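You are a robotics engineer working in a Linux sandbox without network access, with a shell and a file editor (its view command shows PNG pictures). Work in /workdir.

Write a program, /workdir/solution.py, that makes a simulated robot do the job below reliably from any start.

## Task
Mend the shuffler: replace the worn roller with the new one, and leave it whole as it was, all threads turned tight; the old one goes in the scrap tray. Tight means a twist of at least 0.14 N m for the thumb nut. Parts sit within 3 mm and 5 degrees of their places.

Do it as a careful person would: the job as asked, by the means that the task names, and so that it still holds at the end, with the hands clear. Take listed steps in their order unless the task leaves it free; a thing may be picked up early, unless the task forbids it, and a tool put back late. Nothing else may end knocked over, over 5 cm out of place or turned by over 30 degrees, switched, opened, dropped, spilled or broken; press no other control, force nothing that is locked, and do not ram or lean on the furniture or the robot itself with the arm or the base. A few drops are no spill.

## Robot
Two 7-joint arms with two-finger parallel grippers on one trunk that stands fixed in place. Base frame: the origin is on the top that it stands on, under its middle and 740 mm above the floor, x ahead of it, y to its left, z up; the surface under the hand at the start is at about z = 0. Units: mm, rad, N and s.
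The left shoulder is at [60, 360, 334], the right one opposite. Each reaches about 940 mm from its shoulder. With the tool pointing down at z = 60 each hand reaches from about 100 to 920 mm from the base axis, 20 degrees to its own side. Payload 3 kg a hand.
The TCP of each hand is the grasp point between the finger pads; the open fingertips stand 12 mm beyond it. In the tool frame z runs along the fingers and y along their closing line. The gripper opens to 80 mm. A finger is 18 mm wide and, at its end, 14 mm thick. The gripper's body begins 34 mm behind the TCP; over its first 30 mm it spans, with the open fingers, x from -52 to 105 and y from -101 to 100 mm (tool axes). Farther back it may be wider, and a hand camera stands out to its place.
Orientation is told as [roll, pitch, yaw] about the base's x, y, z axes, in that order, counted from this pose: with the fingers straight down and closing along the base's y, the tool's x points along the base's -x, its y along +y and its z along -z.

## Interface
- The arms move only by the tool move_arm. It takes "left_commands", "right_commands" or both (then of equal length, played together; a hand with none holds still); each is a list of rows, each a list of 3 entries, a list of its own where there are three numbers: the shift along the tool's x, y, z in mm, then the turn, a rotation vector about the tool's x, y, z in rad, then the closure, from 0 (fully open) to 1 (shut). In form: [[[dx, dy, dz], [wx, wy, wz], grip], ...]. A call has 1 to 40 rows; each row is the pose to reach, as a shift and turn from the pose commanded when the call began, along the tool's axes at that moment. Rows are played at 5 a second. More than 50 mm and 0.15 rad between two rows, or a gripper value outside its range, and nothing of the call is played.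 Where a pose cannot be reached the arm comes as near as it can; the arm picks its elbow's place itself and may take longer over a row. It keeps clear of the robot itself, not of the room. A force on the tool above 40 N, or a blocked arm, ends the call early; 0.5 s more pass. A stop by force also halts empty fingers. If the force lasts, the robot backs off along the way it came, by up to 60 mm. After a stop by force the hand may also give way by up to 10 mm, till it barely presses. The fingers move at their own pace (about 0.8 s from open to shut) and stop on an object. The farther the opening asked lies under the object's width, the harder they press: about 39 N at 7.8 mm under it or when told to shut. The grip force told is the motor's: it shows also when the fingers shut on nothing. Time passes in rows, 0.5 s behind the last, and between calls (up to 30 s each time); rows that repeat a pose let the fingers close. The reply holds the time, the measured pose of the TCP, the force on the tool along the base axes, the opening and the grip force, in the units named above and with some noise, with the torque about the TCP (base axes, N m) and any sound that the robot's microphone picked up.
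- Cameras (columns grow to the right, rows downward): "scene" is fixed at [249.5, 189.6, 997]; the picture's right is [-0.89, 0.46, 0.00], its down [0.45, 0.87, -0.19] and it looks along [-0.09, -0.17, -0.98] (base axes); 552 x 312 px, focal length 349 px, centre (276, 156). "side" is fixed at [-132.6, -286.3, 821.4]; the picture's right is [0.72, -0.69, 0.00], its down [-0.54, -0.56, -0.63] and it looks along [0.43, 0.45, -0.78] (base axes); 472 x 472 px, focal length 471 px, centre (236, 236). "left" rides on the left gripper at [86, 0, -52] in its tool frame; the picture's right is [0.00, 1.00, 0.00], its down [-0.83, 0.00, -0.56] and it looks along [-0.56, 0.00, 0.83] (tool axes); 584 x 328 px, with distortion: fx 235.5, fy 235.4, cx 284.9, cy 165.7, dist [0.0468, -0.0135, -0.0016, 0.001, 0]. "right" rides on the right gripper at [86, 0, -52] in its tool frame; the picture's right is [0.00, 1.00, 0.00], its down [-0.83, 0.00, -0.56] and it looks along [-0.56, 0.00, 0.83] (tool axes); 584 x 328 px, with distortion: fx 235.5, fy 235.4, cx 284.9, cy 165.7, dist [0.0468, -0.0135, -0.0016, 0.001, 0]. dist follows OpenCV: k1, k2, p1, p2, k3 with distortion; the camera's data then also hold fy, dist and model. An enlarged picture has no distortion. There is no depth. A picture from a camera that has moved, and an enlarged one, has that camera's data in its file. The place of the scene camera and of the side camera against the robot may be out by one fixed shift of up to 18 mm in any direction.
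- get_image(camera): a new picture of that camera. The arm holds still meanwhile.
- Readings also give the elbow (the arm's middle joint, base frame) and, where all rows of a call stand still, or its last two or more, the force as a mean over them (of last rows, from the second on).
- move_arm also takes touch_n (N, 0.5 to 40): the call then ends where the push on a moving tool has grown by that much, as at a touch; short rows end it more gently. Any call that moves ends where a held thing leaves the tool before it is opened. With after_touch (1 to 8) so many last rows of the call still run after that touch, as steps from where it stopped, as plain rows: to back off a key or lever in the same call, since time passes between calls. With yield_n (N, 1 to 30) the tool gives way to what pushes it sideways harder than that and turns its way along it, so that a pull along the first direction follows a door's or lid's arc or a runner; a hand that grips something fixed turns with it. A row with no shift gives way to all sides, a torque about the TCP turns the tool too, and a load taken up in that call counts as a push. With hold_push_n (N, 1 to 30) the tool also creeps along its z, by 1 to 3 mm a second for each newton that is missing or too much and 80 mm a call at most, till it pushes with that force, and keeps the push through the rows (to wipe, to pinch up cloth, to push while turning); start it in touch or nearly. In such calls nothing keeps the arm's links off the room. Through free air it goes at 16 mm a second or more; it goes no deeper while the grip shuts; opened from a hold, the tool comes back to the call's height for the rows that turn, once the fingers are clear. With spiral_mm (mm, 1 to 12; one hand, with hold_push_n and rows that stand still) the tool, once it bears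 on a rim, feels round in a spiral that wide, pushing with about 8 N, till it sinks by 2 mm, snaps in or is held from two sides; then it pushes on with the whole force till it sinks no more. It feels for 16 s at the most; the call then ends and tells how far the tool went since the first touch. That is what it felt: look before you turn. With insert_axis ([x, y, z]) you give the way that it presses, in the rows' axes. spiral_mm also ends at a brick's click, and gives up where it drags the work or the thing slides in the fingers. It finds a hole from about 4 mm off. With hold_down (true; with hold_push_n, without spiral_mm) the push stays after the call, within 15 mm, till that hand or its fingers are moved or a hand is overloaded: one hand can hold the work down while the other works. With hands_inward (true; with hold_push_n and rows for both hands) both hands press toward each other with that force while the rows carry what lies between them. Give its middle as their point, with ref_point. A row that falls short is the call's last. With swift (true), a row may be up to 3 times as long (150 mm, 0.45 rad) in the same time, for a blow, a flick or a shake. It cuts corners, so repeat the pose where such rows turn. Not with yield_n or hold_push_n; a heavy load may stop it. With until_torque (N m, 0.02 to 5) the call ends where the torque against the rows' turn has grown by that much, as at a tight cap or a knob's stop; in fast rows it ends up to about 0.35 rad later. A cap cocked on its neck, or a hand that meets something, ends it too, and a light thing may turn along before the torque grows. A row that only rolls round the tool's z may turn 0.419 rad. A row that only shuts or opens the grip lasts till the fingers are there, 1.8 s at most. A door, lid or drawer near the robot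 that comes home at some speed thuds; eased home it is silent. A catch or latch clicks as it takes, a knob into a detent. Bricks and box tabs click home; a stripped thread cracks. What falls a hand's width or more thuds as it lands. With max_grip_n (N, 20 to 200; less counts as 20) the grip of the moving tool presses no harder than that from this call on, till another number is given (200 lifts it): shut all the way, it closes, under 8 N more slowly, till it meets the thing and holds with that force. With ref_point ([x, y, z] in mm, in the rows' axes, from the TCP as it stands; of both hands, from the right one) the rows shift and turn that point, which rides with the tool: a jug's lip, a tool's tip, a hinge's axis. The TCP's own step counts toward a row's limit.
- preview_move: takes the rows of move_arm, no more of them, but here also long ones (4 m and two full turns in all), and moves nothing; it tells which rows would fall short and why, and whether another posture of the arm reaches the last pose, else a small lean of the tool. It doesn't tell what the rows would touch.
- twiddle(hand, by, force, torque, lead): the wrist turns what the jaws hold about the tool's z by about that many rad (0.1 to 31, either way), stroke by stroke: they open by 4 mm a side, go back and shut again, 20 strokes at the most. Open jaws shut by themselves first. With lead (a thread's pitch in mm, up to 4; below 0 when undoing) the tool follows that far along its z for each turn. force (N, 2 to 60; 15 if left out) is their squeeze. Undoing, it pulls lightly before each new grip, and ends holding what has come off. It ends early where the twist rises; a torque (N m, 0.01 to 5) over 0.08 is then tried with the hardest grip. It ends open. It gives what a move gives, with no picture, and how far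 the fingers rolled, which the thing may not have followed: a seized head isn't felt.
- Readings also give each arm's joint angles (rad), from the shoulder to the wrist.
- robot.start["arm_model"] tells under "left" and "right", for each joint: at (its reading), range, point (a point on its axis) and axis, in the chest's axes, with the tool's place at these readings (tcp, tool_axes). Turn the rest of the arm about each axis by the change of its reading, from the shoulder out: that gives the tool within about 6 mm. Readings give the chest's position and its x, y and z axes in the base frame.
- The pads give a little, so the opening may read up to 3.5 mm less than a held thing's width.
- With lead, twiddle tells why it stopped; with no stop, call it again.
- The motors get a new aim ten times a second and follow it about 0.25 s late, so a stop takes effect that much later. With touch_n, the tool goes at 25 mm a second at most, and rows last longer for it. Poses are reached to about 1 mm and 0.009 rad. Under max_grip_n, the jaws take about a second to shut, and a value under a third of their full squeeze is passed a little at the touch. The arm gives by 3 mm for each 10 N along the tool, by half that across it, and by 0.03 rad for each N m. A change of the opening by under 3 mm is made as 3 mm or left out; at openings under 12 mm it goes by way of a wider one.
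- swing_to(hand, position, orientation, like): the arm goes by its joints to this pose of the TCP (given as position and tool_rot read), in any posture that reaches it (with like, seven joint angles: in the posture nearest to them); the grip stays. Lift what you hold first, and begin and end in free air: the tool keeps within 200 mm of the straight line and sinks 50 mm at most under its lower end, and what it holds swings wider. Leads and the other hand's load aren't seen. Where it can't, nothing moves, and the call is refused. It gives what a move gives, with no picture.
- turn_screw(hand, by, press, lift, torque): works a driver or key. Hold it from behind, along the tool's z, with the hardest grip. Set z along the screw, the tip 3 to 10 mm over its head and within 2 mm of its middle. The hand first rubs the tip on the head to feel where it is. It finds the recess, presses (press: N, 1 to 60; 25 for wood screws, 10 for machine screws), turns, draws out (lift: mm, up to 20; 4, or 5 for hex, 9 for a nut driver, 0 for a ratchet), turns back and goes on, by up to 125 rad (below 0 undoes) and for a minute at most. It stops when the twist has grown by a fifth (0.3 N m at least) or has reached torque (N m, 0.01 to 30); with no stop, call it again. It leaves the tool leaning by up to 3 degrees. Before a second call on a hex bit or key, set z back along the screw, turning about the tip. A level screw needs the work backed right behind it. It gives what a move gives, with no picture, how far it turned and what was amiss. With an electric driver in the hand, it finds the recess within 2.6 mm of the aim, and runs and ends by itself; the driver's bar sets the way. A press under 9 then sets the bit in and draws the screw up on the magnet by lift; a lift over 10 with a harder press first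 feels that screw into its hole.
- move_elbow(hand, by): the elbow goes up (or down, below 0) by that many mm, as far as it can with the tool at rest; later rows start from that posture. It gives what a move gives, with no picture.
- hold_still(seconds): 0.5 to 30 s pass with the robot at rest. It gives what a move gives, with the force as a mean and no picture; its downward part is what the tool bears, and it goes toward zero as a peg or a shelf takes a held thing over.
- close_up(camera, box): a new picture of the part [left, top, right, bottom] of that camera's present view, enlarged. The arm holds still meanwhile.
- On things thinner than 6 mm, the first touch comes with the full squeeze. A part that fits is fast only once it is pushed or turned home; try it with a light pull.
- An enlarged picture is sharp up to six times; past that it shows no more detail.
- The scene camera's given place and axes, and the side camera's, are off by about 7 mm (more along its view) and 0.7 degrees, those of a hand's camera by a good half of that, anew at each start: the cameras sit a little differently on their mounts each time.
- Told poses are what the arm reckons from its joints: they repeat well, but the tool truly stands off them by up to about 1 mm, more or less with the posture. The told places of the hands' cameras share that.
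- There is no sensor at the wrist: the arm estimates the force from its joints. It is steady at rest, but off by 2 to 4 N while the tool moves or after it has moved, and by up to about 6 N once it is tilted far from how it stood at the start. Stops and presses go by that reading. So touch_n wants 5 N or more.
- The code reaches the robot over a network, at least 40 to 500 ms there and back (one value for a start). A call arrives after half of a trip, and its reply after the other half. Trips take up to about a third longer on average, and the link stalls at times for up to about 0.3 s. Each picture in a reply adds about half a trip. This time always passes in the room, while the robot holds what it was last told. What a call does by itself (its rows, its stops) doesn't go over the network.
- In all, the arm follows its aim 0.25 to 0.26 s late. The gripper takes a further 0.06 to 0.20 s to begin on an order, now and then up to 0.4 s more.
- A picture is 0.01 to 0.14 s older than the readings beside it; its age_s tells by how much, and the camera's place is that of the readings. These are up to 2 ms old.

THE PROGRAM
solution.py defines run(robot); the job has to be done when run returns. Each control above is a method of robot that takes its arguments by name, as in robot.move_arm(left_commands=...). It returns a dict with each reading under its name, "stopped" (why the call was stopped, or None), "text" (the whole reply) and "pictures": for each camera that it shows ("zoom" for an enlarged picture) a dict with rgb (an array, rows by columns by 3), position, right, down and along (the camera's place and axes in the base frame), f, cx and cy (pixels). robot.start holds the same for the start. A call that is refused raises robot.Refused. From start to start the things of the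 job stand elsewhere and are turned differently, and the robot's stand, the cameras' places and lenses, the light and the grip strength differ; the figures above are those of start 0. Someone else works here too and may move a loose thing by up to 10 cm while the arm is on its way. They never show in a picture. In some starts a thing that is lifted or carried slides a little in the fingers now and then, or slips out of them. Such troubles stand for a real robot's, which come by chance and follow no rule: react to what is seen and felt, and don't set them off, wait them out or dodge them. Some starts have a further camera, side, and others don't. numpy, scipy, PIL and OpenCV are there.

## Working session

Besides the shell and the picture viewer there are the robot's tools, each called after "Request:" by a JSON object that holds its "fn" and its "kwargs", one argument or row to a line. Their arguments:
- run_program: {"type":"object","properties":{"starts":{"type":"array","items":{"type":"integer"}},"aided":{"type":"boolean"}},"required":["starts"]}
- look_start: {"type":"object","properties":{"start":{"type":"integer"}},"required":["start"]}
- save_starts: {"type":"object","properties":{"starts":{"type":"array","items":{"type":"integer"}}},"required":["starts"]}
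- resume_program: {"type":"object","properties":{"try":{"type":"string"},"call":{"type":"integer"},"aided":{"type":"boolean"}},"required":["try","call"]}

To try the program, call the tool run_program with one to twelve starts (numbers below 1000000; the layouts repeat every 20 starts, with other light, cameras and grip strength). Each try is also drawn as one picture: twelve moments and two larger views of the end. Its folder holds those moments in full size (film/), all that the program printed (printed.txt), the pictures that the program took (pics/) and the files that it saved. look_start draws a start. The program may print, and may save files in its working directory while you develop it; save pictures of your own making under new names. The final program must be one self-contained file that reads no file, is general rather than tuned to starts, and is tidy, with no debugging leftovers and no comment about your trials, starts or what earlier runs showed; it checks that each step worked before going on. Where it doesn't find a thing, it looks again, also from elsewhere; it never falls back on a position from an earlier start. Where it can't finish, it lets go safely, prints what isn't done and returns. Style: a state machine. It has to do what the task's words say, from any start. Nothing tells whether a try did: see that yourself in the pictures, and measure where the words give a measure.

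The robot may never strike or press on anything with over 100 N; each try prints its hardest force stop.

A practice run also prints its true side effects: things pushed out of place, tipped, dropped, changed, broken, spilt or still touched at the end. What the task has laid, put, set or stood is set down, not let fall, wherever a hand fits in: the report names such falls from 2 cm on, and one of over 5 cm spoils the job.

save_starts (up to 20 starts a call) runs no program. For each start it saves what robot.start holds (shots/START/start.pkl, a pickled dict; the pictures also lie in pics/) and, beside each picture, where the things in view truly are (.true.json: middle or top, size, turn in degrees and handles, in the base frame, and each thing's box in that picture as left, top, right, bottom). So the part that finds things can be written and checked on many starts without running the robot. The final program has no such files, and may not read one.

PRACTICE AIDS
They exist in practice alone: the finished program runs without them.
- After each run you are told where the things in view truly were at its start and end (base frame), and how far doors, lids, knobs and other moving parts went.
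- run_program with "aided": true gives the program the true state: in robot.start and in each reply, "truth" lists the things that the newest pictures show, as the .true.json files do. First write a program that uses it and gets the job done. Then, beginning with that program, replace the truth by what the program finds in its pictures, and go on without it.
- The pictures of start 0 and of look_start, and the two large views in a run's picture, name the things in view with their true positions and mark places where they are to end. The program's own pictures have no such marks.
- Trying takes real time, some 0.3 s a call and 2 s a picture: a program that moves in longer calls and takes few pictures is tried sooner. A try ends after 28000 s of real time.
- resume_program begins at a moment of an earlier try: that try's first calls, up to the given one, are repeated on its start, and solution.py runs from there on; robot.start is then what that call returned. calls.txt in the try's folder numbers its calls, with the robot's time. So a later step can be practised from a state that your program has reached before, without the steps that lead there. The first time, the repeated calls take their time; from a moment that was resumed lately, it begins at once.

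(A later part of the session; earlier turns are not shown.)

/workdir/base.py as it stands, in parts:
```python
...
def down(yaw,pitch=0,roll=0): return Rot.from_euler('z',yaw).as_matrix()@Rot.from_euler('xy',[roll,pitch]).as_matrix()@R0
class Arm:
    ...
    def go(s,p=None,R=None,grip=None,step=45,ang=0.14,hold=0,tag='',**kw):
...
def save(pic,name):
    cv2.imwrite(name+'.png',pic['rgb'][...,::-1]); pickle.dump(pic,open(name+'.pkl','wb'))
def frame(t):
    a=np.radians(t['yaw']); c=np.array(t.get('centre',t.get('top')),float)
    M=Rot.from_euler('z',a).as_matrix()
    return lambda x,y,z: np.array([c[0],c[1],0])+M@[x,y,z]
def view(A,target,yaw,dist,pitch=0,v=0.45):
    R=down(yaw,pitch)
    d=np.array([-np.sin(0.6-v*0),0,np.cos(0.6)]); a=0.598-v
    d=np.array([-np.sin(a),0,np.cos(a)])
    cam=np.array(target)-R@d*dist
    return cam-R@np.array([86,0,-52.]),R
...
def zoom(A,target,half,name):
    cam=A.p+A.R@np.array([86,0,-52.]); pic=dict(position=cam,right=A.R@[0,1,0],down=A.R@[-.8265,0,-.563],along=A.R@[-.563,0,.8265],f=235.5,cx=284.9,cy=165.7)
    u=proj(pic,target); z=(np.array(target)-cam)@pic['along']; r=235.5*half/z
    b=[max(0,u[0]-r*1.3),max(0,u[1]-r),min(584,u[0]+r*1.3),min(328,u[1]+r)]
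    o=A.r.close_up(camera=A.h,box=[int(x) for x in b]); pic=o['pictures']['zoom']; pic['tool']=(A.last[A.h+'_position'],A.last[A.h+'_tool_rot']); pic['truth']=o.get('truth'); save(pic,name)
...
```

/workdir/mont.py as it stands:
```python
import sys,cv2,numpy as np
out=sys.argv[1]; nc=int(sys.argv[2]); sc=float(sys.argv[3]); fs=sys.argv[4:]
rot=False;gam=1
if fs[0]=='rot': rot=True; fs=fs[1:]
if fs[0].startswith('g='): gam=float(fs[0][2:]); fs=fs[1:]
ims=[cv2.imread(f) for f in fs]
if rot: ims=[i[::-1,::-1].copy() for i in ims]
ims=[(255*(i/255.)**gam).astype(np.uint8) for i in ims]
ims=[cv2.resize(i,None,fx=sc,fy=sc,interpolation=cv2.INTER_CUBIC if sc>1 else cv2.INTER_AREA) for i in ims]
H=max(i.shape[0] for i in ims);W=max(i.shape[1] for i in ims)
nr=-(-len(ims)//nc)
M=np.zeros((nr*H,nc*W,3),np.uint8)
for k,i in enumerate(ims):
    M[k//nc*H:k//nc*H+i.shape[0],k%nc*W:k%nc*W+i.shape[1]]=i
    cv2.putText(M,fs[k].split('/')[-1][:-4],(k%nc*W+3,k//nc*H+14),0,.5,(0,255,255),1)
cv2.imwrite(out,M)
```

Request:
{"fn": "resume_program", "kwargs": {
  "try": "007_start0",
  "call": 119,
  "aided": true
}}

```text
start 0: the program crashed; ended at 525 s after 2 calls; force stops 0; side effects: none; picture: runs/008_start0/film.png
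truly, at the start (base frame, mm): card shuffler middle [313.0, 132.0, 46.0], turned -84.0 degrees; card feeder middle [308.0, 178.0, 90.0], turned -84.0 degrees; feed roller middle [305.0, 203.0, 69.0], turned -84.0 degrees; new roller middle [296.0, 302.0, 19.0], turned -112.0 degrees; thumb nut middle [250.0, 172.0, 91.0], turned -84.0 degrees; thumb nut middle [365.0, 185.0, 91.0], turned -84.0 degrees; worn roller middle [310.0, 153.0, 69.0], turned -84.0 degrees; scrap tray top [205.0, -150.0, 4.0], turned -90.0 degrees; leaflet middle [560.0, 22.0, 133.0], turned -90.0 degrees; roller rest middle [296.0, 302.0, 11.0], turned -112.0 degrees
truly, at the end (base frame, mm): card shuffler middle [312.0, 131.0, 46.0], turned -83.0 degrees; card feeder middle [397.0, -254.0, 15.0], turned -83.0 degrees; feed roller middle [303.0, 202.0, 69.0], turned -83.0 degrees; new roller middle [296.0, 302.0, 19.0], turned -112.0 degrees; thumb nut middle [330.0, -60.0, 12.0], turned 96.0 degrees; thumb nut middle [391.0, -40.0, 12.0], turned -84.0 degrees; worn roller middle [207.0, -144.0, 15.0], turned -1.0 degrees; scrap tray top [205.0, -150.0, 4.0], turned -90.0 degrees; scrap tray middle [205.0, -150.0, 13.0], turned -90.0 degrees; leaflet middle [560.0, 22.0, 133.0], turned -90.0 degrees; roller rest middle [296.0, 302.0, 11.0], turned -112.0 degrees
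[0.023, -1.435, 1.318, 3.03, 1.311, 1.461, -1.412] [-252.1, -287.0, 396.9]
 t 524.4 p [300.6, -78.9, 199.4] rot [0.003, 0.002, 1.545] F [0.3, 0.3, 1.6] T [-0.25, 0.07, -0.09] w 36.0 0.0 stop None | cmd [300. -80. 200.]
Traceback (most recent call last):
  File "solution.py", line 68, in run
    R.go([300,-80,200]); R.call('move_elbow',by=500)
                         ~~~~~~^^^^^^^^^^^^^^^^^^^^^
  File "solution.py", line 38, in call
    s.last=getattr(s.r,name)(hand=s.h,**kw); s.sync(); s.show(name); print('   >>',s.last['text'].split('chest axes')[-1].split('\n')[1:],s.last[s.h+'_joint angles'],s.last[s.h+'_elbow']); return s.last
           ~~~~~~~~~~~~~~~~~^^^^^^^^^^^^^^^
Refused: 500 is not a number from -400 to 400
```

```bash
cd /workdir/runs/008_start0; cat printed.txt | cut -c1-220|grep -v 'nut\|worn\|feed roller'; python3 ../../mont.py ../../v/a.png 4 1.0 g=0.7 i?.png j?.png k?.png
```

```text
[0.023, -1.435, 1.318, 3.03, 1.311, 1.461, -1.412] [-252.1, -287.0, 396.9]
 t 524.4 p [300.6, -78.9, 199.4] rot [0.003, 0.002, 1.545] F [0.3, 0.3, 1.6] T [-0.25, 0.07, -0.09] w 36.0 0.0 stop None | cmd [300. -80. 200.]
Traceback (most recent call last):
  File "solution.py", line 68, in run
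    R.go([300,-80,200]); R.call('move_elbow',by=500)
                         ~~~~~~^^^^^^^^^^^^^^^^^^^^^
  File "solution.py", line 38, in call
    s.last=getattr(s.r,name)(hand=s.h,**kw); s.sync(); s.show(name); print('   >>',s.last['text'].split('chest axes')[-1].split('\n')[1:],s.last[s.h+'_joint angles'],s.last[s.h+'_elbow']); return s.last
           ~~~~~~~~~~~~~~~~~^^^^^^^^^^^^^^^
Refused: 500 is not a number from -400 to 400[ WARN:0@0.008] global loadsave.cpp:275 findDecoder imread_('i?.png'): can't open/read file: check file path/integrity
[ WARN:0@0.008] global loadsave.cpp:275 findDecoder imread_('j?.png'): can't open/read file: check file path/integrity
[ WARN:0@0.008] global loadsave.cpp:275 findDecoder imread_('k?.png'): can't open/read file: check file path/integrity
Traceback (most recent call last):
  File "/workdir/runs/008_start0/../../mont.py", line 8, in <module>
    ims=[(255*(i/255.)**gam).astype(np.uint8) for i in ims]
               ~^~~~~
TypeError: unsupported operand type(s) for /: 'NoneType' and 'float'
```

View /workdir/v/a.png

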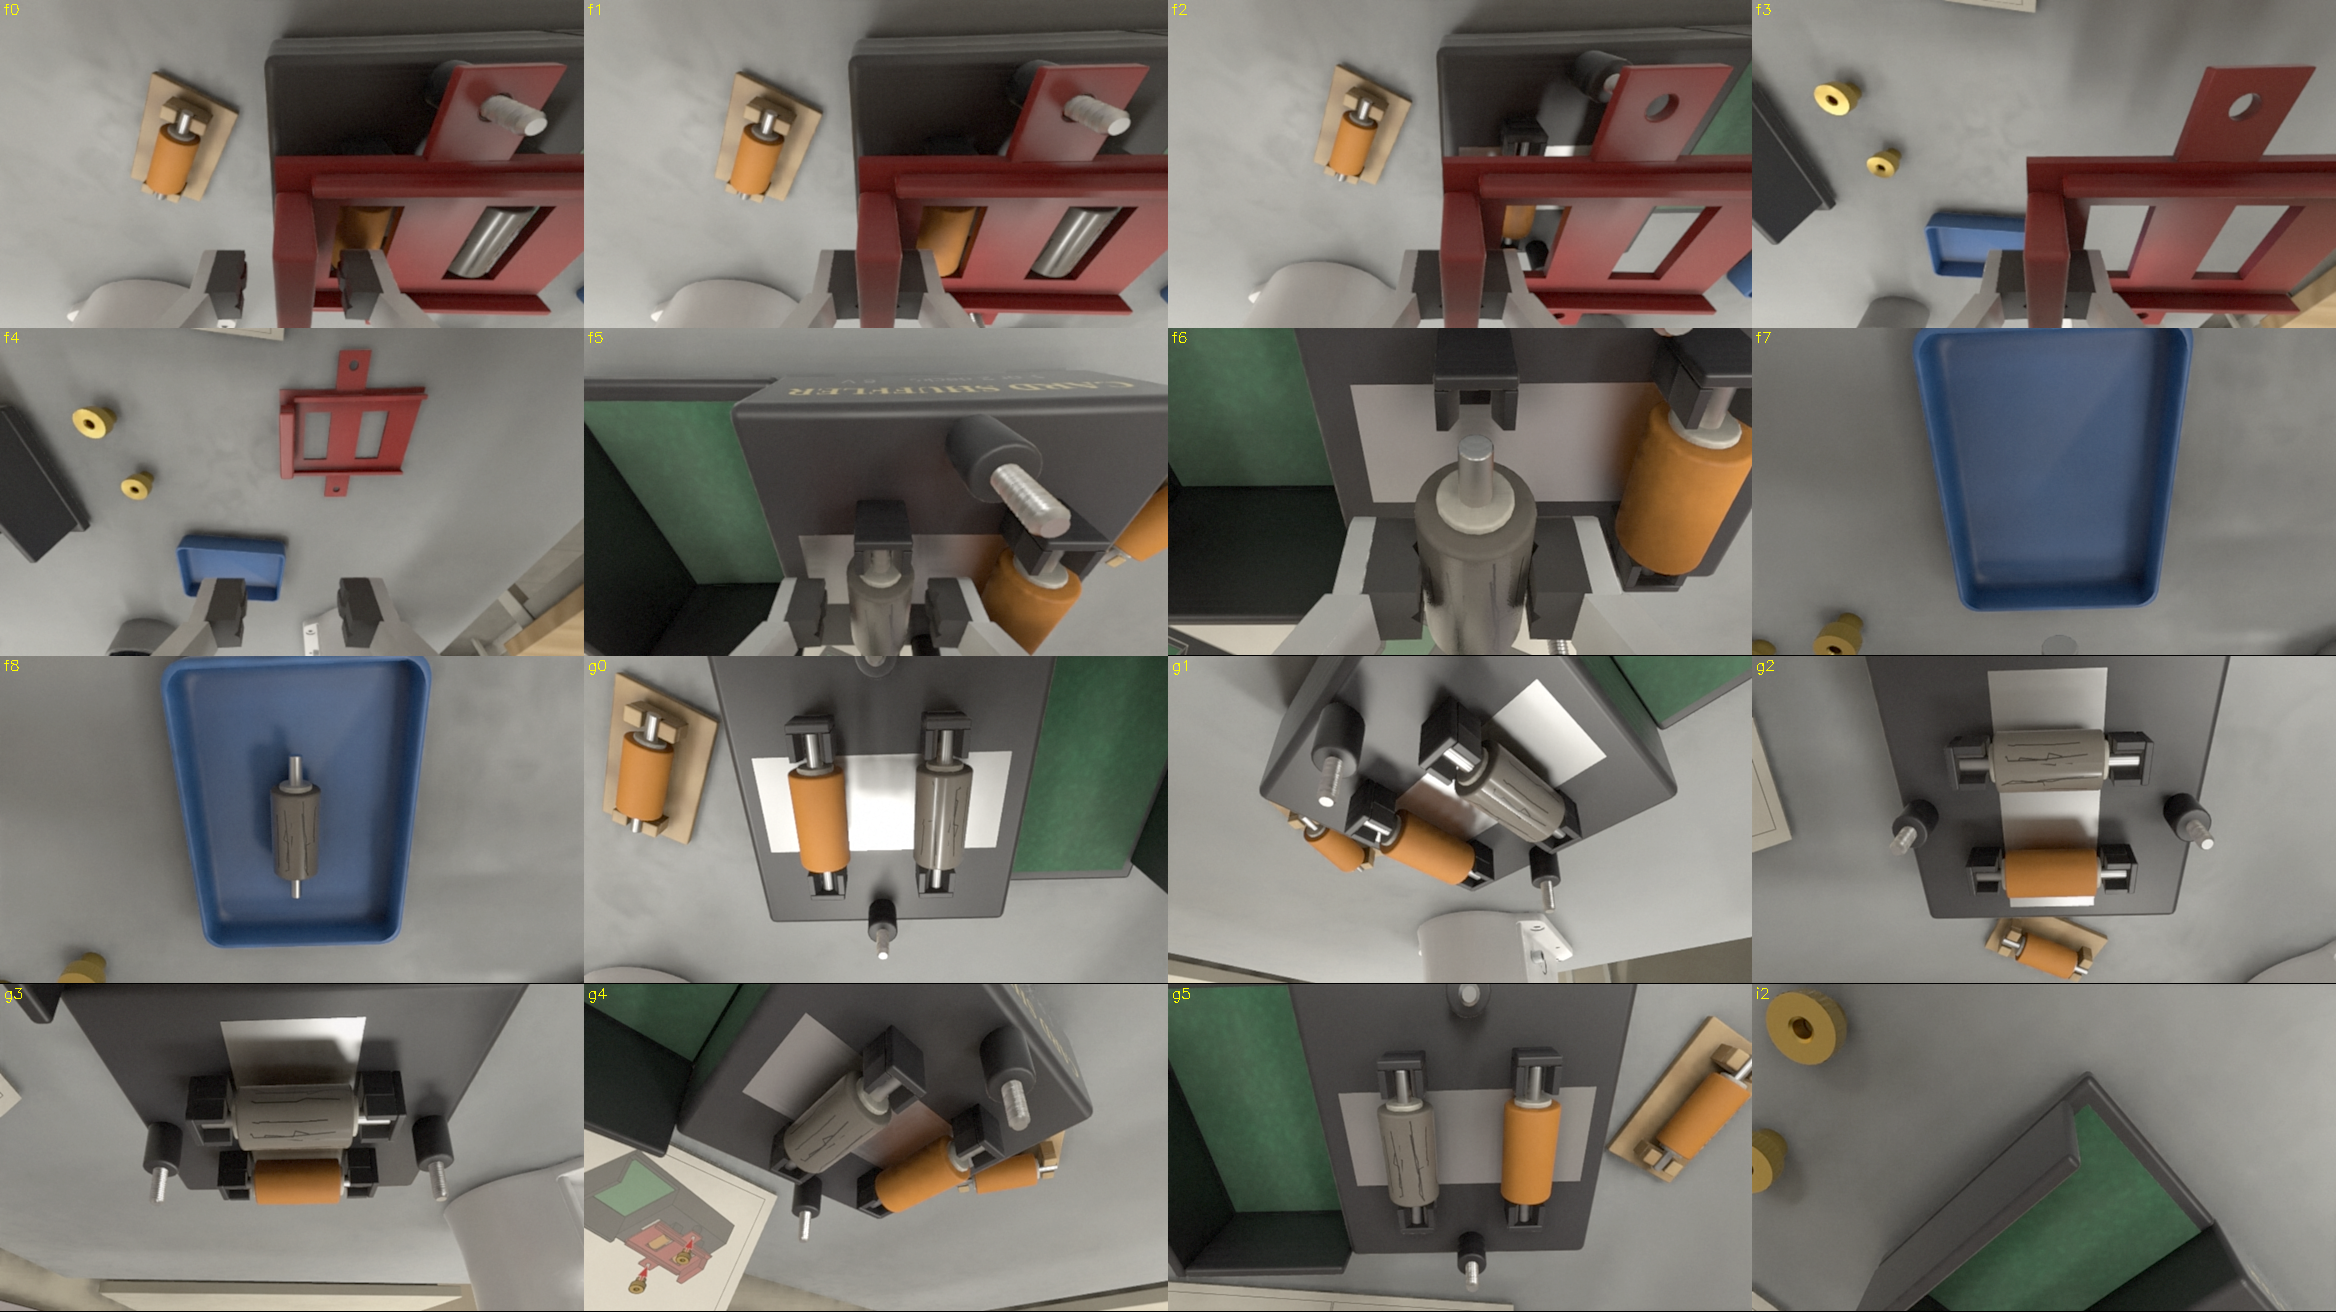

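```bash
cd /workdir; sed -i 's/by=500/by=400/' ex6.py; cat base.py ex6.py > solution.py
```

```text
(no output)
```

Request:
{"fn": "resume_program", "kwargs": {
  "try": "007_start0",
  "call": 119,
  "aided": true
}}

```text
start 0: the program ran to its end; ended at 607 s after 67 calls; force stops 0; side effects: cs tray is still touched; picture: runs/009_start0/film.png
truly, at the start (base frame, mm): card shuffler middle [313.0, 132.0, 46.0], turned -84.0 degrees; card feeder middle [308.0, 178.0, 90.0], turned -84.0 degrees; feed roller middle [305.0, 203.0, 69.0], turned -84.0 degrees; new roller middle [296.0, 302.0, 19.0], turned -112.0 degrees; thumb nut middle [250.0, 172.0, 91.0], turned -84.0 degrees; thumb nut middle [365.0, 185.0, 91.0], turned -84.0 degrees; worn roller middle [310.0, 153.0, 69.0], turned -84.0 degrees; scrap tray top [205.0, -150.0, 4.0], turned -90.0 degrees; leaflet middle [560.0, 22.0, 133.0], turned -90.0 degrees; roller rest middle [296.0, 302.0, 11.0], turned -112.0 degrees
truly, at the end (base frame, mm): card shuffler middle [313.0, 124.0, 46.0], turned -82.0 degrees; card feeder middle [306.0, 177.0, 106.0], turned -83.0 degrees; feed roller middle [303.0, 195.0, 69.0], turned -82.0 degrees; new roller middle [311.0, 153.0, 78.0], turned -83.0 degrees; thumb nut middle [330.0, -60.0, 12.0], turned 96.0 degrees; thumb nut middle [391.0, -40.0, 12.0], turned -84.0 degrees; worn roller middle [207.0, -144.0, 15.0], turned -1.0 degrees; scrap tray top [205.0, -150.0, 4.0], turned -90.0 degrees; roller rest middle [296.0, 301.0, 11.0], turned -112.0 degrees; leaflet middle [560.0, 22.0, 133.0], turned -90.0 degrees; scrap tray middle [205.0, -150.0, 13.0], turned -90.0 degrees
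 36.0 0.0 stop None | cmd [ 390.3 -199.9   21.9]
fine t 592.8 p [390.5, -199.4, 21.3] rot [0.002, -0.004, -3.025] F [2.0, -0.3, -0.1] T [-0.1, 0.4, 0.12] w 36.0 0.0 stop None | cmd [ 390.5 -199.7   21.9]
fine t 593.8 p [389.8, -200.2, 21.2] rot [0.001, -0.002, -3.023] F [2.3, 0.5, 0.3] T [-0.15, 0.51, 0.03] w 36.0 0.0 stop None | cmd [ 390.2 -200.3   22.1]
      err [-0.35 -0.12 -0.3 ]
 t 595.6 p [390.3, -200.4, 21.2] rot [0.0, -0.002, -3.023] F [1.5, 0.1, 1.6] T [-0.06, 0.4, 0.0] w 11.9 39.1 stop None | cmd [ 390.2 -200.3   22.1]
 t 597.2 p [390.5, -200.8, 171.5] rot [0.002, 0.003, -3.023] F [0.7, -1.1, 1.6] T [-0.18, 0.42, -0.03] w 11.9 39.0 stop None | cmd [ 390.2 -200.3  172.1]
 t 600.1 p [299.9, 231.1, 169.8] rot [0.0, 0.003, -3.021] F [1.8, 0.0, 1.1] T [-0.1, 0.3, -0.03] w 11.9 38.9 stop None | cmd [299.9 231.3 170. ]
 t 601.4 p [299.8, 231.1, 112.5] rot [0.0, 0.003, -3.023] F [3.0, 0.4, 0.7] T [-0.07, 0.4, -0.03] w 11.9 39.0 stop None | cmd [299.9 231.3 113. ]
fine t 602.4 p [299.7, 230.9, 113.4] rot [0.002, 0.003, -3.021] F [2.3, 0.1, 1.7] T [-0.06, 0.31, -0.07] w 11.9 39.2 stop None | cmd [300.1 231.5 113.5]
fine t 603.4 p [300.5, 231.9, 112.8] rot [-0.003, -0.004, -3.021] F [2.6, 0.2, 1.1] T [-0.08, 0.33, -0.13] w 11.9 38.7 stop None | cmd [300.3 231.9 113.1]
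fine t 604.3 p [299.7, 230.9, 113.8] rot [0.0, 0.002, -3.021] F [2.4, 1.5, 1.8] T [-0.21, 0.45, -0.07] w 11.9 38.9 stop None | cmd [299.8 231.4 113.3]
      err [-0.25 -0.42  0.8 ]
     card shuffler [313.0, 124.0, 46.0] -82.0 0
     card feeder [306.0, 177.0, 108.0] -83.0 0
     feed roller [303.0, 195.0, 69.0] -82.0 11
     new roller [311.0, 153.0, 78.0] -83.0 11
     thumb nut [330.0, -60.0, 12.0] 96.0 0
     thumb nut [391.0, -40.0, 12.0] -84.0 0
   >> ["stopped in row 4 (right hand): the force on the tool changed by as much as was asked; the commanded pose now lies on the row's line, as far along as the tool got"]
 t 606.3 p [299.8, 231.1, 111.4] rot [0.007, -0.002, -3.021] F [2.4, 1.2, 2.8] T [-0.29, 0.39, -0.08] w 11.9 39.1 stop stopped in row 4 (right hand): the force on the tool changed by as much as was asked; the commanded pose now lies on the row's line, as far along as the tool got | cmd [299.8 231.1 111.4]
     card shuffler [313.0, 124.0, 46.0] -82.0 0
     card feeder [306.0, 177.0, 106.0] -83.0 1
     feed roller [303.0, 195.0, 69.0] -82.0 11
     new roller [311.0, 153.0, 78.0] -83.0 11
     thumb nut [330.0, -60.0, 12.0] 96.0 0
     thumb nut [391.0, -40.0, 12.0] -84.0 0
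```

```bash
cd /workdir/runs/009_start0; cat printed.txt | cut -c1-220|grep -v 'nut\|worn\|feed roller'; python3 ../../mont.py ../../v/a.png 4 1.0 g=0.7 i?.png j?.png k?.png
```

```text
[0.023, -1.435, 1.318, 3.03, 1.311, 1.461, -1.412] [-252.1, -287.0, 396.9]
 t 524.4 p [300.6, -78.9, 199.4] rot [0.003, 0.002, 1.545] F [0.3, 0.3, 1.6] T [-0.25, 0.07, -0.09] w 36.0 0.0 stop None | cmd [300. -80. 200.]
move_elbow t 526.7 p [300.5, -79.1, 199.2] rot [0.0, 0.0, 1.544] F [1.7, 1.0, 1.4] T [-0.25, 0.17, 0.12] w 36.0 0.0 stop None | cmd [300.5 -79.1 199.2]
   >> [] [0.23, -0.387, 0.691, 2.782, 0.382, 0.7, -0.958] [-11.1, -322.9, 651.0]
 t 530.3 p [281.3, 149.6, 151.3] rot [0.003, -0.002, -3.037] F [0.5, 0.6, 1.0] T [-0.16, 0.06, -0.08] w 36.0 0.0 stop None | cmd [281.6 149.5 151.3]
 t 533.2 p [322.9, 141.5, 155.1] rot [-0.004, -0.503, 2.461] F [2.0, 0.8, 1.2] T [-0.18, 0.23, 0.08] w 36.0 0.1 stop None | cmd [322.5 141.7 154.1]
 t 536.0 p [306.3, 179.6, 151.4] rot [-0.002, -0.004, 1.674] F [1.7, 1.2, 1.6] T [-0.17, 0.24, 0.0] w 36.0 0.1 stop None | cmd [306.4 180.1 151.3]
 t 538.5 p [311.7, 127.2, 152.5] rot [0.002, -0.602, 1.677] F [0.9, 2.5, 0.3] T [-0.27, 0.23, -0.11] w 36.0 0.1 stop None | cmd [312.  126.8 151.9]
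 t 541.3 p [298.5, 139.8, 154.9] rot [0.009, -0.499, 0.885] F [0.7, 1.7, -0.8] T [-0.38, -0.02, -0.1] w 36.0 0.0 stop None | cmd [298.7 139.2 154.1]
 t 544.0 p [337.0, 155.1, 152.4] rot [-0.004, 0.0, 0.105] F [0.5, -0.6, 1.5] T [-0.17, -0.01, 0.03] w 36.0 0.0 stop None | cmd [337.1 155.3 151.3]
 t 545.6 p [336.6, 155.3, 201.8] rot [-0.003, 0.0, 0.108] F [1.0, 0.2, 0.3] T [-0.14, 0.25, -0.09] w 36.0 0.2 stop None | cmd [337.1 155.3 201.3]
 t 549.0 p [312.7, 309.5, 187.7] rot [-0.002, 0.0, 0.4] F [0.3, -1.3, 2.3] T [0.05, 0.22, -0.16] w 36.0 0.0 stop None | cmd [313.  309.2 186.9]
 t 551.5 p [302.8, 319.1, 187.4] rot [0.0, 0.0, 1.19] F [2.1, 1.4, 1.3] T [-0.32, 0.35, -0.05] w 36.0 0.0 stop None | cmd [302.9 319.1 186.9]
 t 554.1 p [288.9, 319.3, 187.4] rot [-0.005, -0.002, 1.972] F [1.3, 0.8, 1.7] T [-0.27, 0.2, -0.06] w 36.0 0.1 stop None | cmd [288.8 319.  186.9]
 t 556.7 p [270.4, 312.7, 159.0] rot [-0.005, 0.0, 2.757] F [0.1, 0.4, 0.9] T [0.0, 0.06, -0.01] w 36.0 0.0 stop None | cmd [270.7 312.2 158.2]
 t 558.2 p [295.3, 302.3, 81.0] rot [-0.005, -0.002, 2.756] F [0.9, 1.2, 1.6] T [-0.23, 0.15, -0.04] w 40.0 0.0 stop None | cmd [296. 302.  80.]
fine t 559.3 p [295.9, 302.1, 79.3] rot [0.005, -0.002, 2.765] F [0.6, 1.6, 1.7] T [-0.34, 0.15, -0.04] w 40.0 0.1 stop None | cmd [296.7 301.7  79. ]
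fine t 560.2 p [296.7, 301.9, 80.3] rot [0.003, 0.0, 2.754] F [-0.3, 0.5, 0.9] T [-0.14, 0.05, -0.08] w 40.0 0.1 stop None | cmd [296.8 301.6  79.7]
fine t 561.2 p [295.9, 302.2, 80.2] rot [-0.005, 0.0, 2.756] F [1.0, 1.3, 1.4] T [-0.31, 0.11, -0.13] w 40.0 0.0 stop None | cmd [296.1 301.7  79.4]
      err [-0.1  0.2  0.2]
 t 562.8 p [295.4, 303.7, 27.2] rot [0.009, 0.002, 2.754] F [2.1, 7.4, 5.4] T [-0.92, 0.48, -0.04] w 40.0 0.0 stop None | cmd [296. 302.  24.]
fine t 563.7 p [294.7, 303.9, 25.5] rot [0.011, 0.003, 2.756] F [2.3, 12.8, 8.3] T [-1.45, 0.53, -0.32] w 40.0 0.0 stop None | cmd [296.6 300.3  20.8]
fine t 564.7 p [295.4, 302.5, 25.5] rot [0.009, 0.007, 2.751] F [0.5, 15.1, 10.5] T [-1.66, 0.47, -0.58] w 40.0 0.0 stop None | cmd [297.9 298.4  19.3]
fine t 565.7 p [295.2, 302.9, 25.3] rot [0.003, 0.004, 2.754] F [-0.3, 17.7, 11.8] T [-2.12, 0.44, -0.69] w 40.0 0.1 stop None | cmd [298.5 297.9  17.8]
      err [-0.8  0.9  1.3]
 t 568.1 p [296.1, 302.3, 24.4] rot [-0.014, 0.004, 2.756] F [-2.3, 12.6, 11.4] T [-1.32, 0.45, -0.58] w 20.9 22.1 stop None | cmd [298.5 297.9  17.8]
 t 569.9 p [298.3, 298.0, 47.9] rot [-0.031, -0.005, 2.77] F [1.6, 2.3, -0.8] T [-0.48, 0.33, -0.01] w 20.9 22.6 stop None | cmd [298.5 297.9  47.8]
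 t 571.5 p [298.1, 298.0, 128.7] rot [-0.031, -0.007, 2.768] F [-0.1, 0.3, 1.6] T [-0.05, 0.05, 0.05] w 20.9 22.0 stop None | cmd [298.5 297.9 127.8]
 t 573.0 p [309.1, 152.3, 135.5] rot [-0.002, -0.002, -3.019] F [2.3, 0.1, 3.2] T [-0.06, 0.45, -0.16] w 20.9 22.2 stop None | cmd [309.4 152.4 135. ]
fine t 574.0 p [309.3, 152.3, 135.3] rot [-0.001, -0.002, -3.028] F [1.6, 0.3, 2.3] T [-0.01, 0.36, -0.1] w 20.9 21.9 stop None | cmd [309.6 152.5 134.5]
fine t 575.0 p [310.0, 152.9, 134.7] rot [0.004, 0.007, -3.019] F [1.6, 0.3, 1.0] T [-0.09, 0.37, -0.12] w 20.9 22.8 stop None | cmd [309.7 152.5 134.2]
fine t 576.0 p [309.1, 151.7, 134.5] rot [-0.002, -0.002, -3.019] F [2.5, -0.3, 1.9] T [0.0, 0.39, -0.15] w 20.9 22.2 stop None | cmd [309.  152.  134.5]
      err [-0.26 -0.68 -0.5 ]
     card shuffler [313.0, 124.0, 46.0] -82.0 0
     card feeder [397.0, -254.0, 15.0] -83.0 0
     new roller [310.0, 152.0, 129.0] -83.0 12
 t 577.4 p [308.3, 152.0, 89.5] rot [-0.002, -0.002, -3.019] F [0.7, -0.2, 2.2] T [-0.13, 0.22, 0.11] w 20.9 21.9 stop None | cmd [309.  152.   89.5]
fine t 578.4 p [309.9, 152.3, 90.6] rot [-0.002, -0.002, -3.028] F [2.1, 0.5, 2.2] T [-0.18, 0.31, 0.05] w 20.9 22.4 stop None | cmd [310.1 152.4  90. ]
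fine t 579.4 p [309.1, 153.0, 89.8] rot [-0.002, -0.002, -3.028] F [1.6, 0.7, 2.0] T [-0.19, 0.24, 0.13] w 20.9 22.5 stop None | cmd [309.6 152.5  89.4]
fine t 580.5 p [309.6, 152.3, 89.6] rot [0.004, 0.005, -3.019] F [0.9, 0.0, 1.3] T [-0.09, 0.16, 0.09] w 20.9 22.4 stop None | cmd [309.8 151.8  89.6]
      err [ 0.24 -0.08 -0.4 ]
     card shuffler [313.0, 124.0, 46.0] -82.0 0
     card feeder [397.0, -254.0, 15.0] -83.0 0
     new roller [311.0, 152.0, 84.0] -83.0 12
   >> ["stopped in row 7 (right hand): the force on the tool changed by as much as was asked; the commanded pose now lies on the row's line, as far along as the tool got"]
 t 582.9 p [309.8, 152.4, 83.2] rot [0.004, 0.005, -3.019] F [0.9, 1.5, 0.9] T [-0.24, 0.14, 0.01] w 20.9 22.1 stop stopped in row 7 (right hand): the force on the tool changed by as much as was asked; the commanded pose
     card shuffler [313.0, 124.0, 46.0] -82.0 0
     card feeder [397.0, -254.0, 15.0] -83.0 0
     new roller [311.0, 152.0, 78.0] -83.0 12
 t 585.1 p [309.8, 152.4, 83.1] rot [0.004, 0.005, -3.019] F [1.0, 1.4, 0.6] T [-0.21, 0.14, 0.0] w 36.0 0.0 stop None | cmd [309.8 152.4  83.2]
 t 586.3 p [310.1, 151.8, 162.5] rot [0.002, 0.007, -3.021] F [1.1, 1.6, 1.7] T [-0.03, 0.22, -0.07] w 36.0 0.1 stop None | cmd [309.8 152.4 163.2]
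     card shuffler [313.0, 124.0, 46.0] -82.0 0
     card feeder [397.0, -254.0, 15.0] -83.0 0
     new roller [311.0, 153.0, 78.0] -83.0 11
 t 589.3 p [390.9, -200.2, 159.9] rot [-0.003, -0.002, -3.023] F [0.1, 1.8, 0.2] T [-0.35, 0.01, -0.04] w 36.0 0.0 stop None | cmd [ 390.1 -200.1  160. ]
 t 590.9 p [390.0, -200.3, 21.1] rot [0.002, -0.004, -3.023] F [2.7, 0.3, 0.4] T [-0.04, 0.52, 0.02] w 36.0 0.1 stop None | cmd [ 390.1 -200.1   21.5]
fine t 591.8 p [389.9, -200.3, 21.5] rot [-0.007, 0.004, -3.023] F [2.5, 0.5, 0.6] T [-0.06, 0.46, 0.07] w 36.0 0.0 stop None | cmd [ 390.3 -199.9   21.9]
fine t 592.8 p [390.5, -199.4, 21.3] rot [0.002, -0.004, -3.025] F [2.0, -0.3, -0.1] T [-0.1, 0.4, 0.12] w 36.0 0.0 stop None | cmd [ 390.5 -199.7   21.9]
fine t 593.8 p [389.8, -200.2, 21.2] rot [0.001, -0.002, -3.023] F [2.3, 0.5, 0.3] T [-0.15, 0.51, 0.03] w 36.0 0.0 stop None | cmd [ 390.2 -200.3   22.1]
      err [-0.35 -0.12 -0.3 ]
 t 595.6 p [390.3, -200.4, 21.2] rot [0.0, -0.002, -3.023] F [1.5, 0.1, 1.6] T [-0.06, 0.4, 0.0] w 11.9 39.1 stop None | cmd [ 390.2 -200.3   22.1]
 t 597.2 p [390.5, -200.8, 171.5] rot [0.002, 0.003, -3.023] F [0.7, -1.1, 1.6] T [-0.18, 0.42, -0.03] w 11.9 39.0 stop None | cmd [ 390.2 -200.3  172.1]
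 t 600.1 p [299.9, 231.1, 169.8] rot [0.0, 0.003, -3.021] F [1.8, 0.0, 1.1] T [-0.1, 0.3, -0.03] w 11.9 38.9 stop None | cmd [299.9 231.3 170. ]
 t 601.4 p [299.8, 231.1, 112.5] rot [0.0, 0.003, -3.023] F [3.0, 0.4, 0.7] T [-0.07, 0.4, -0.03] w 11.9 39.0 stop None | cmd [299.9 231.3 113. ]
fine t 602.4 p [299.7, 230.9, 113.4] rot [0.002, 0.003, -3.021] F [2.3, 0.1, 1.7] T [-0.06, 0.31, -0.07] w 11.9 39.2 stop None | cmd [300.1 231.5 113.5]
fine t 603.4 p [300.5, 231.9, 112.8] rot [-0.003, -0.004, -3.021] F [2.6, 0.2, 1.1] T [-0.08, 0.33, -0.13] w 11.9 38.7 stop None | cmd [300.3 231.9 113.1]
fine t 604.3 p [299.7, 230.9, 113.8] rot [0.0, 0.002, -3.021] F [2.4, 1.5, 1.8] T [-0.21, 0.45, -0.07] w 11.9 38.9 stop None | cmd [299.8 231.4 113.3]
      err [-0.25 -0.42  0.8 ]
     card shuffler [313.0, 124.0, 46.0] -82.0 0
     card feeder [306.0, 177.0, 108.0] -83.0 0
     new roller [311.0, 153.0, 78.0] -83.0 11
   >> ["stopped in row 4 (right hand): the force on the tool changed by as much as was asked; the commanded pose now lies on the row's line, as far along as the tool got"]
 t 606.3 p [299.8, 231.1, 111.4] rot [0.007, -0.002, -3.021] F [2.4, 1.2, 2.8] T [-0.29, 0.39, -0.08] w 11.9 39.1 stop stopped in row 4 (right hand): the force on the tool changed by as much as was asked; the commanded p
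     card shuffler [313.0, 124.0, 46.0] -82.0 0
     card feeder [306.0, 177.0, 106.0] -83.0 1
     new roller [311.0, 153.0, 78.0] -83.0 11
```

View /workdir/v/a.png

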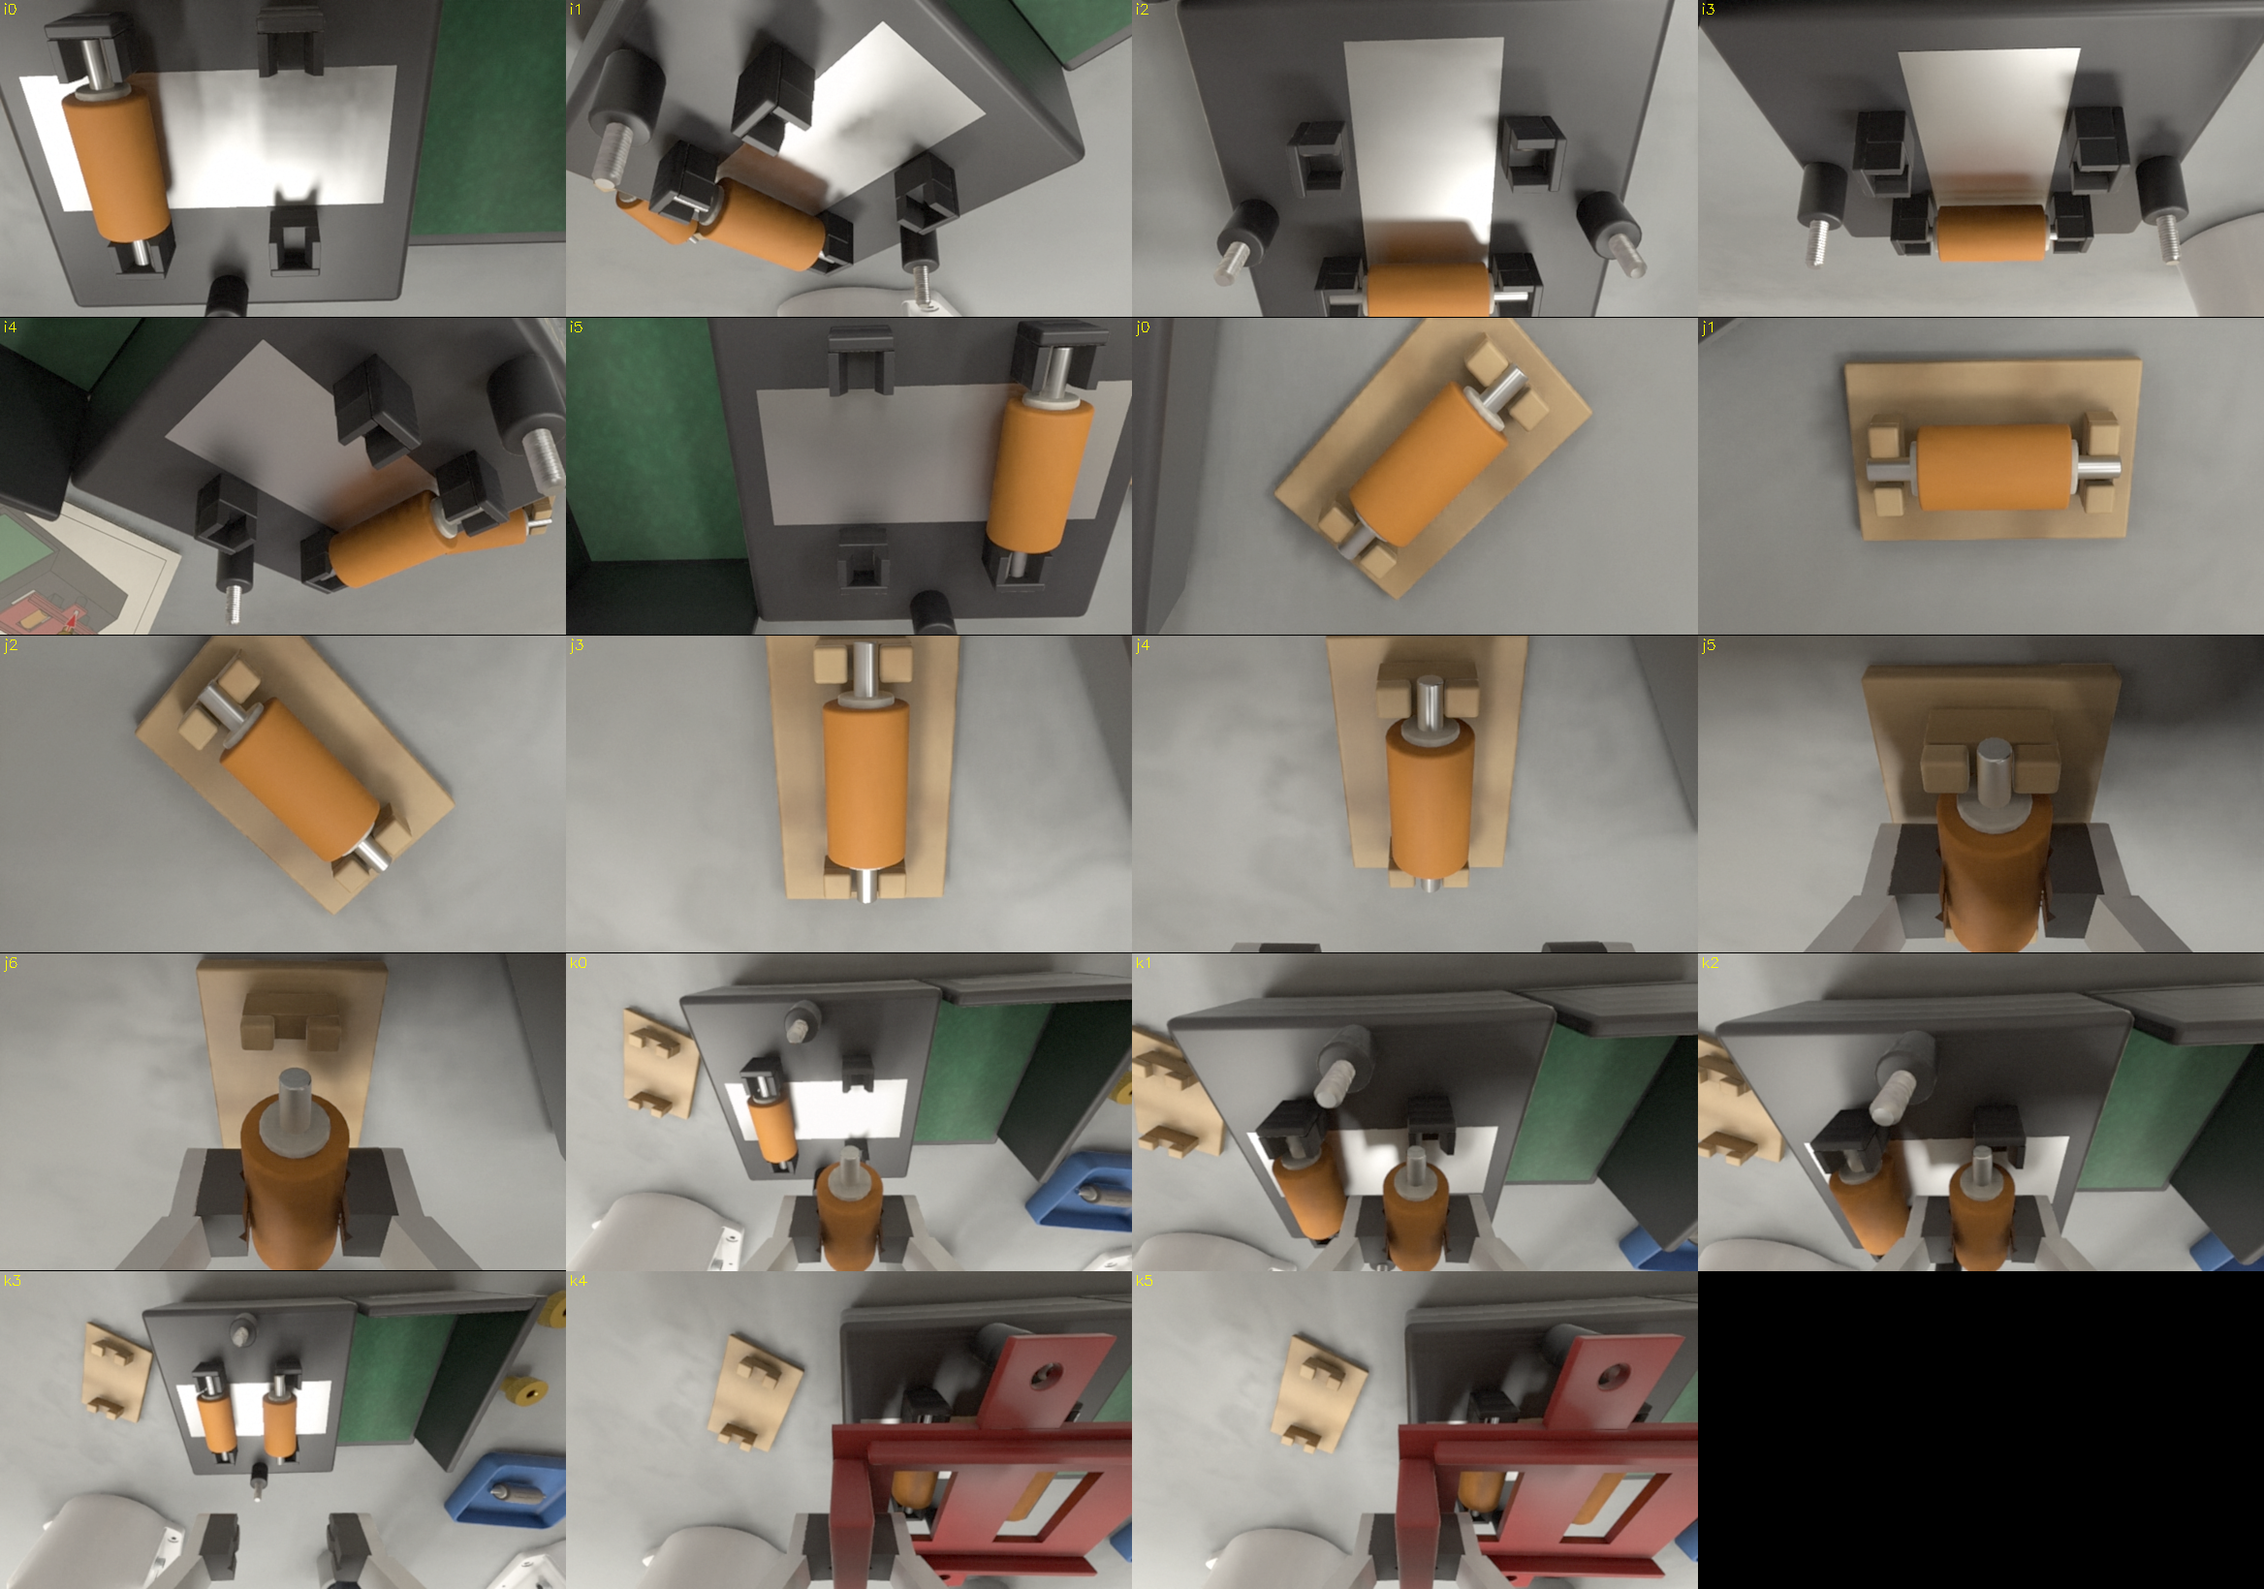

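```bash
cd /workdir; cat > ex7.py <<'E'
def prev(A,poses):
    rows=[]
    for p,Rm,*w in poses:
        rows.append([list(A.R.T@(np.array(p)-A.p)),list(Rot.from_matrix(A.R.T@Rm).as_rotvec()),A.grip])
    t=A.r.preview_move(**{A.h+'_commands':rows})['text']
    return t
def run(robot):
    L=Arm(robot,'left'); R=Arm(robot,'right')
    T={t['name']:t for t in robot.start['truth']}
    F=frame(T['card feeder']); ys=np.radians(T['card feeder']['yaw'])
    L.go(np.r_[L.p[:2],400]);L.go([420,560,400],down(0.5)); L.go([250,720,400],down(1.1))
    R.go(np.r_[R.p[:2],400]); R.go([430,-400,400],down(0.3))
    o=robot.get_image(camera='scene'); p=o['pictures']['scene']; p['truth']=o['truth']; save(p,'scene')
    o=robot.get_image(camera='right'); p=o['pictures']['right']; p['truth']=o['truth']; save(p,'s0')
    for k,(pp,yaw,pit) in enumerate([([330,-150,400],1.3,0.3),([330,100,400],1.3,0.3)]):
        R.go(pp,down(yaw,pit))
        o=robot.get_image(camera='right'); p=o['pictures']['right']; p['truth']=o['truth']; save(p,f's{k+1}')
    R.go([330,50,300],down(1.6))
    nr=T['new roller']; c=np.array(nr['centre'])+[0,0,6]
    for flip in (90,270):
        for roll in (-0.25,0,0.25):
            for pit in (-0.5,0,0.5):
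                Rm=down(np.radians(nr['yaw']+flip),pit,roll)
                t=prev(R,[(c-Rm[:,2]*100,Rm),(c,Rm)])
                print('roller',nr['centre'],(nr['yaw']+flip),roll,pit,t[:150])
    for sy in (-58,58):
        n=F(0,sy,103)
        for d in (1,-1):
            print('nut',n,d,prev(R,[(n+[0,0,100],down(1.6)),(n,down(1.6))]+[(n,down(1.6+d*0.3*k)) for k in range(1,10)])[:250])
    for k,yaw in enumerate([0.3,1.3,2.3,3.3]):
        p,Rm=view(R,F(0,0,80),yaw,210,0,0.3)
        R.go(p,Rm); zoom(R,F(0,0,80),85,f'd{k}')
E
cat base.py ex7.py > solution.py
```

```text
(no output)
```

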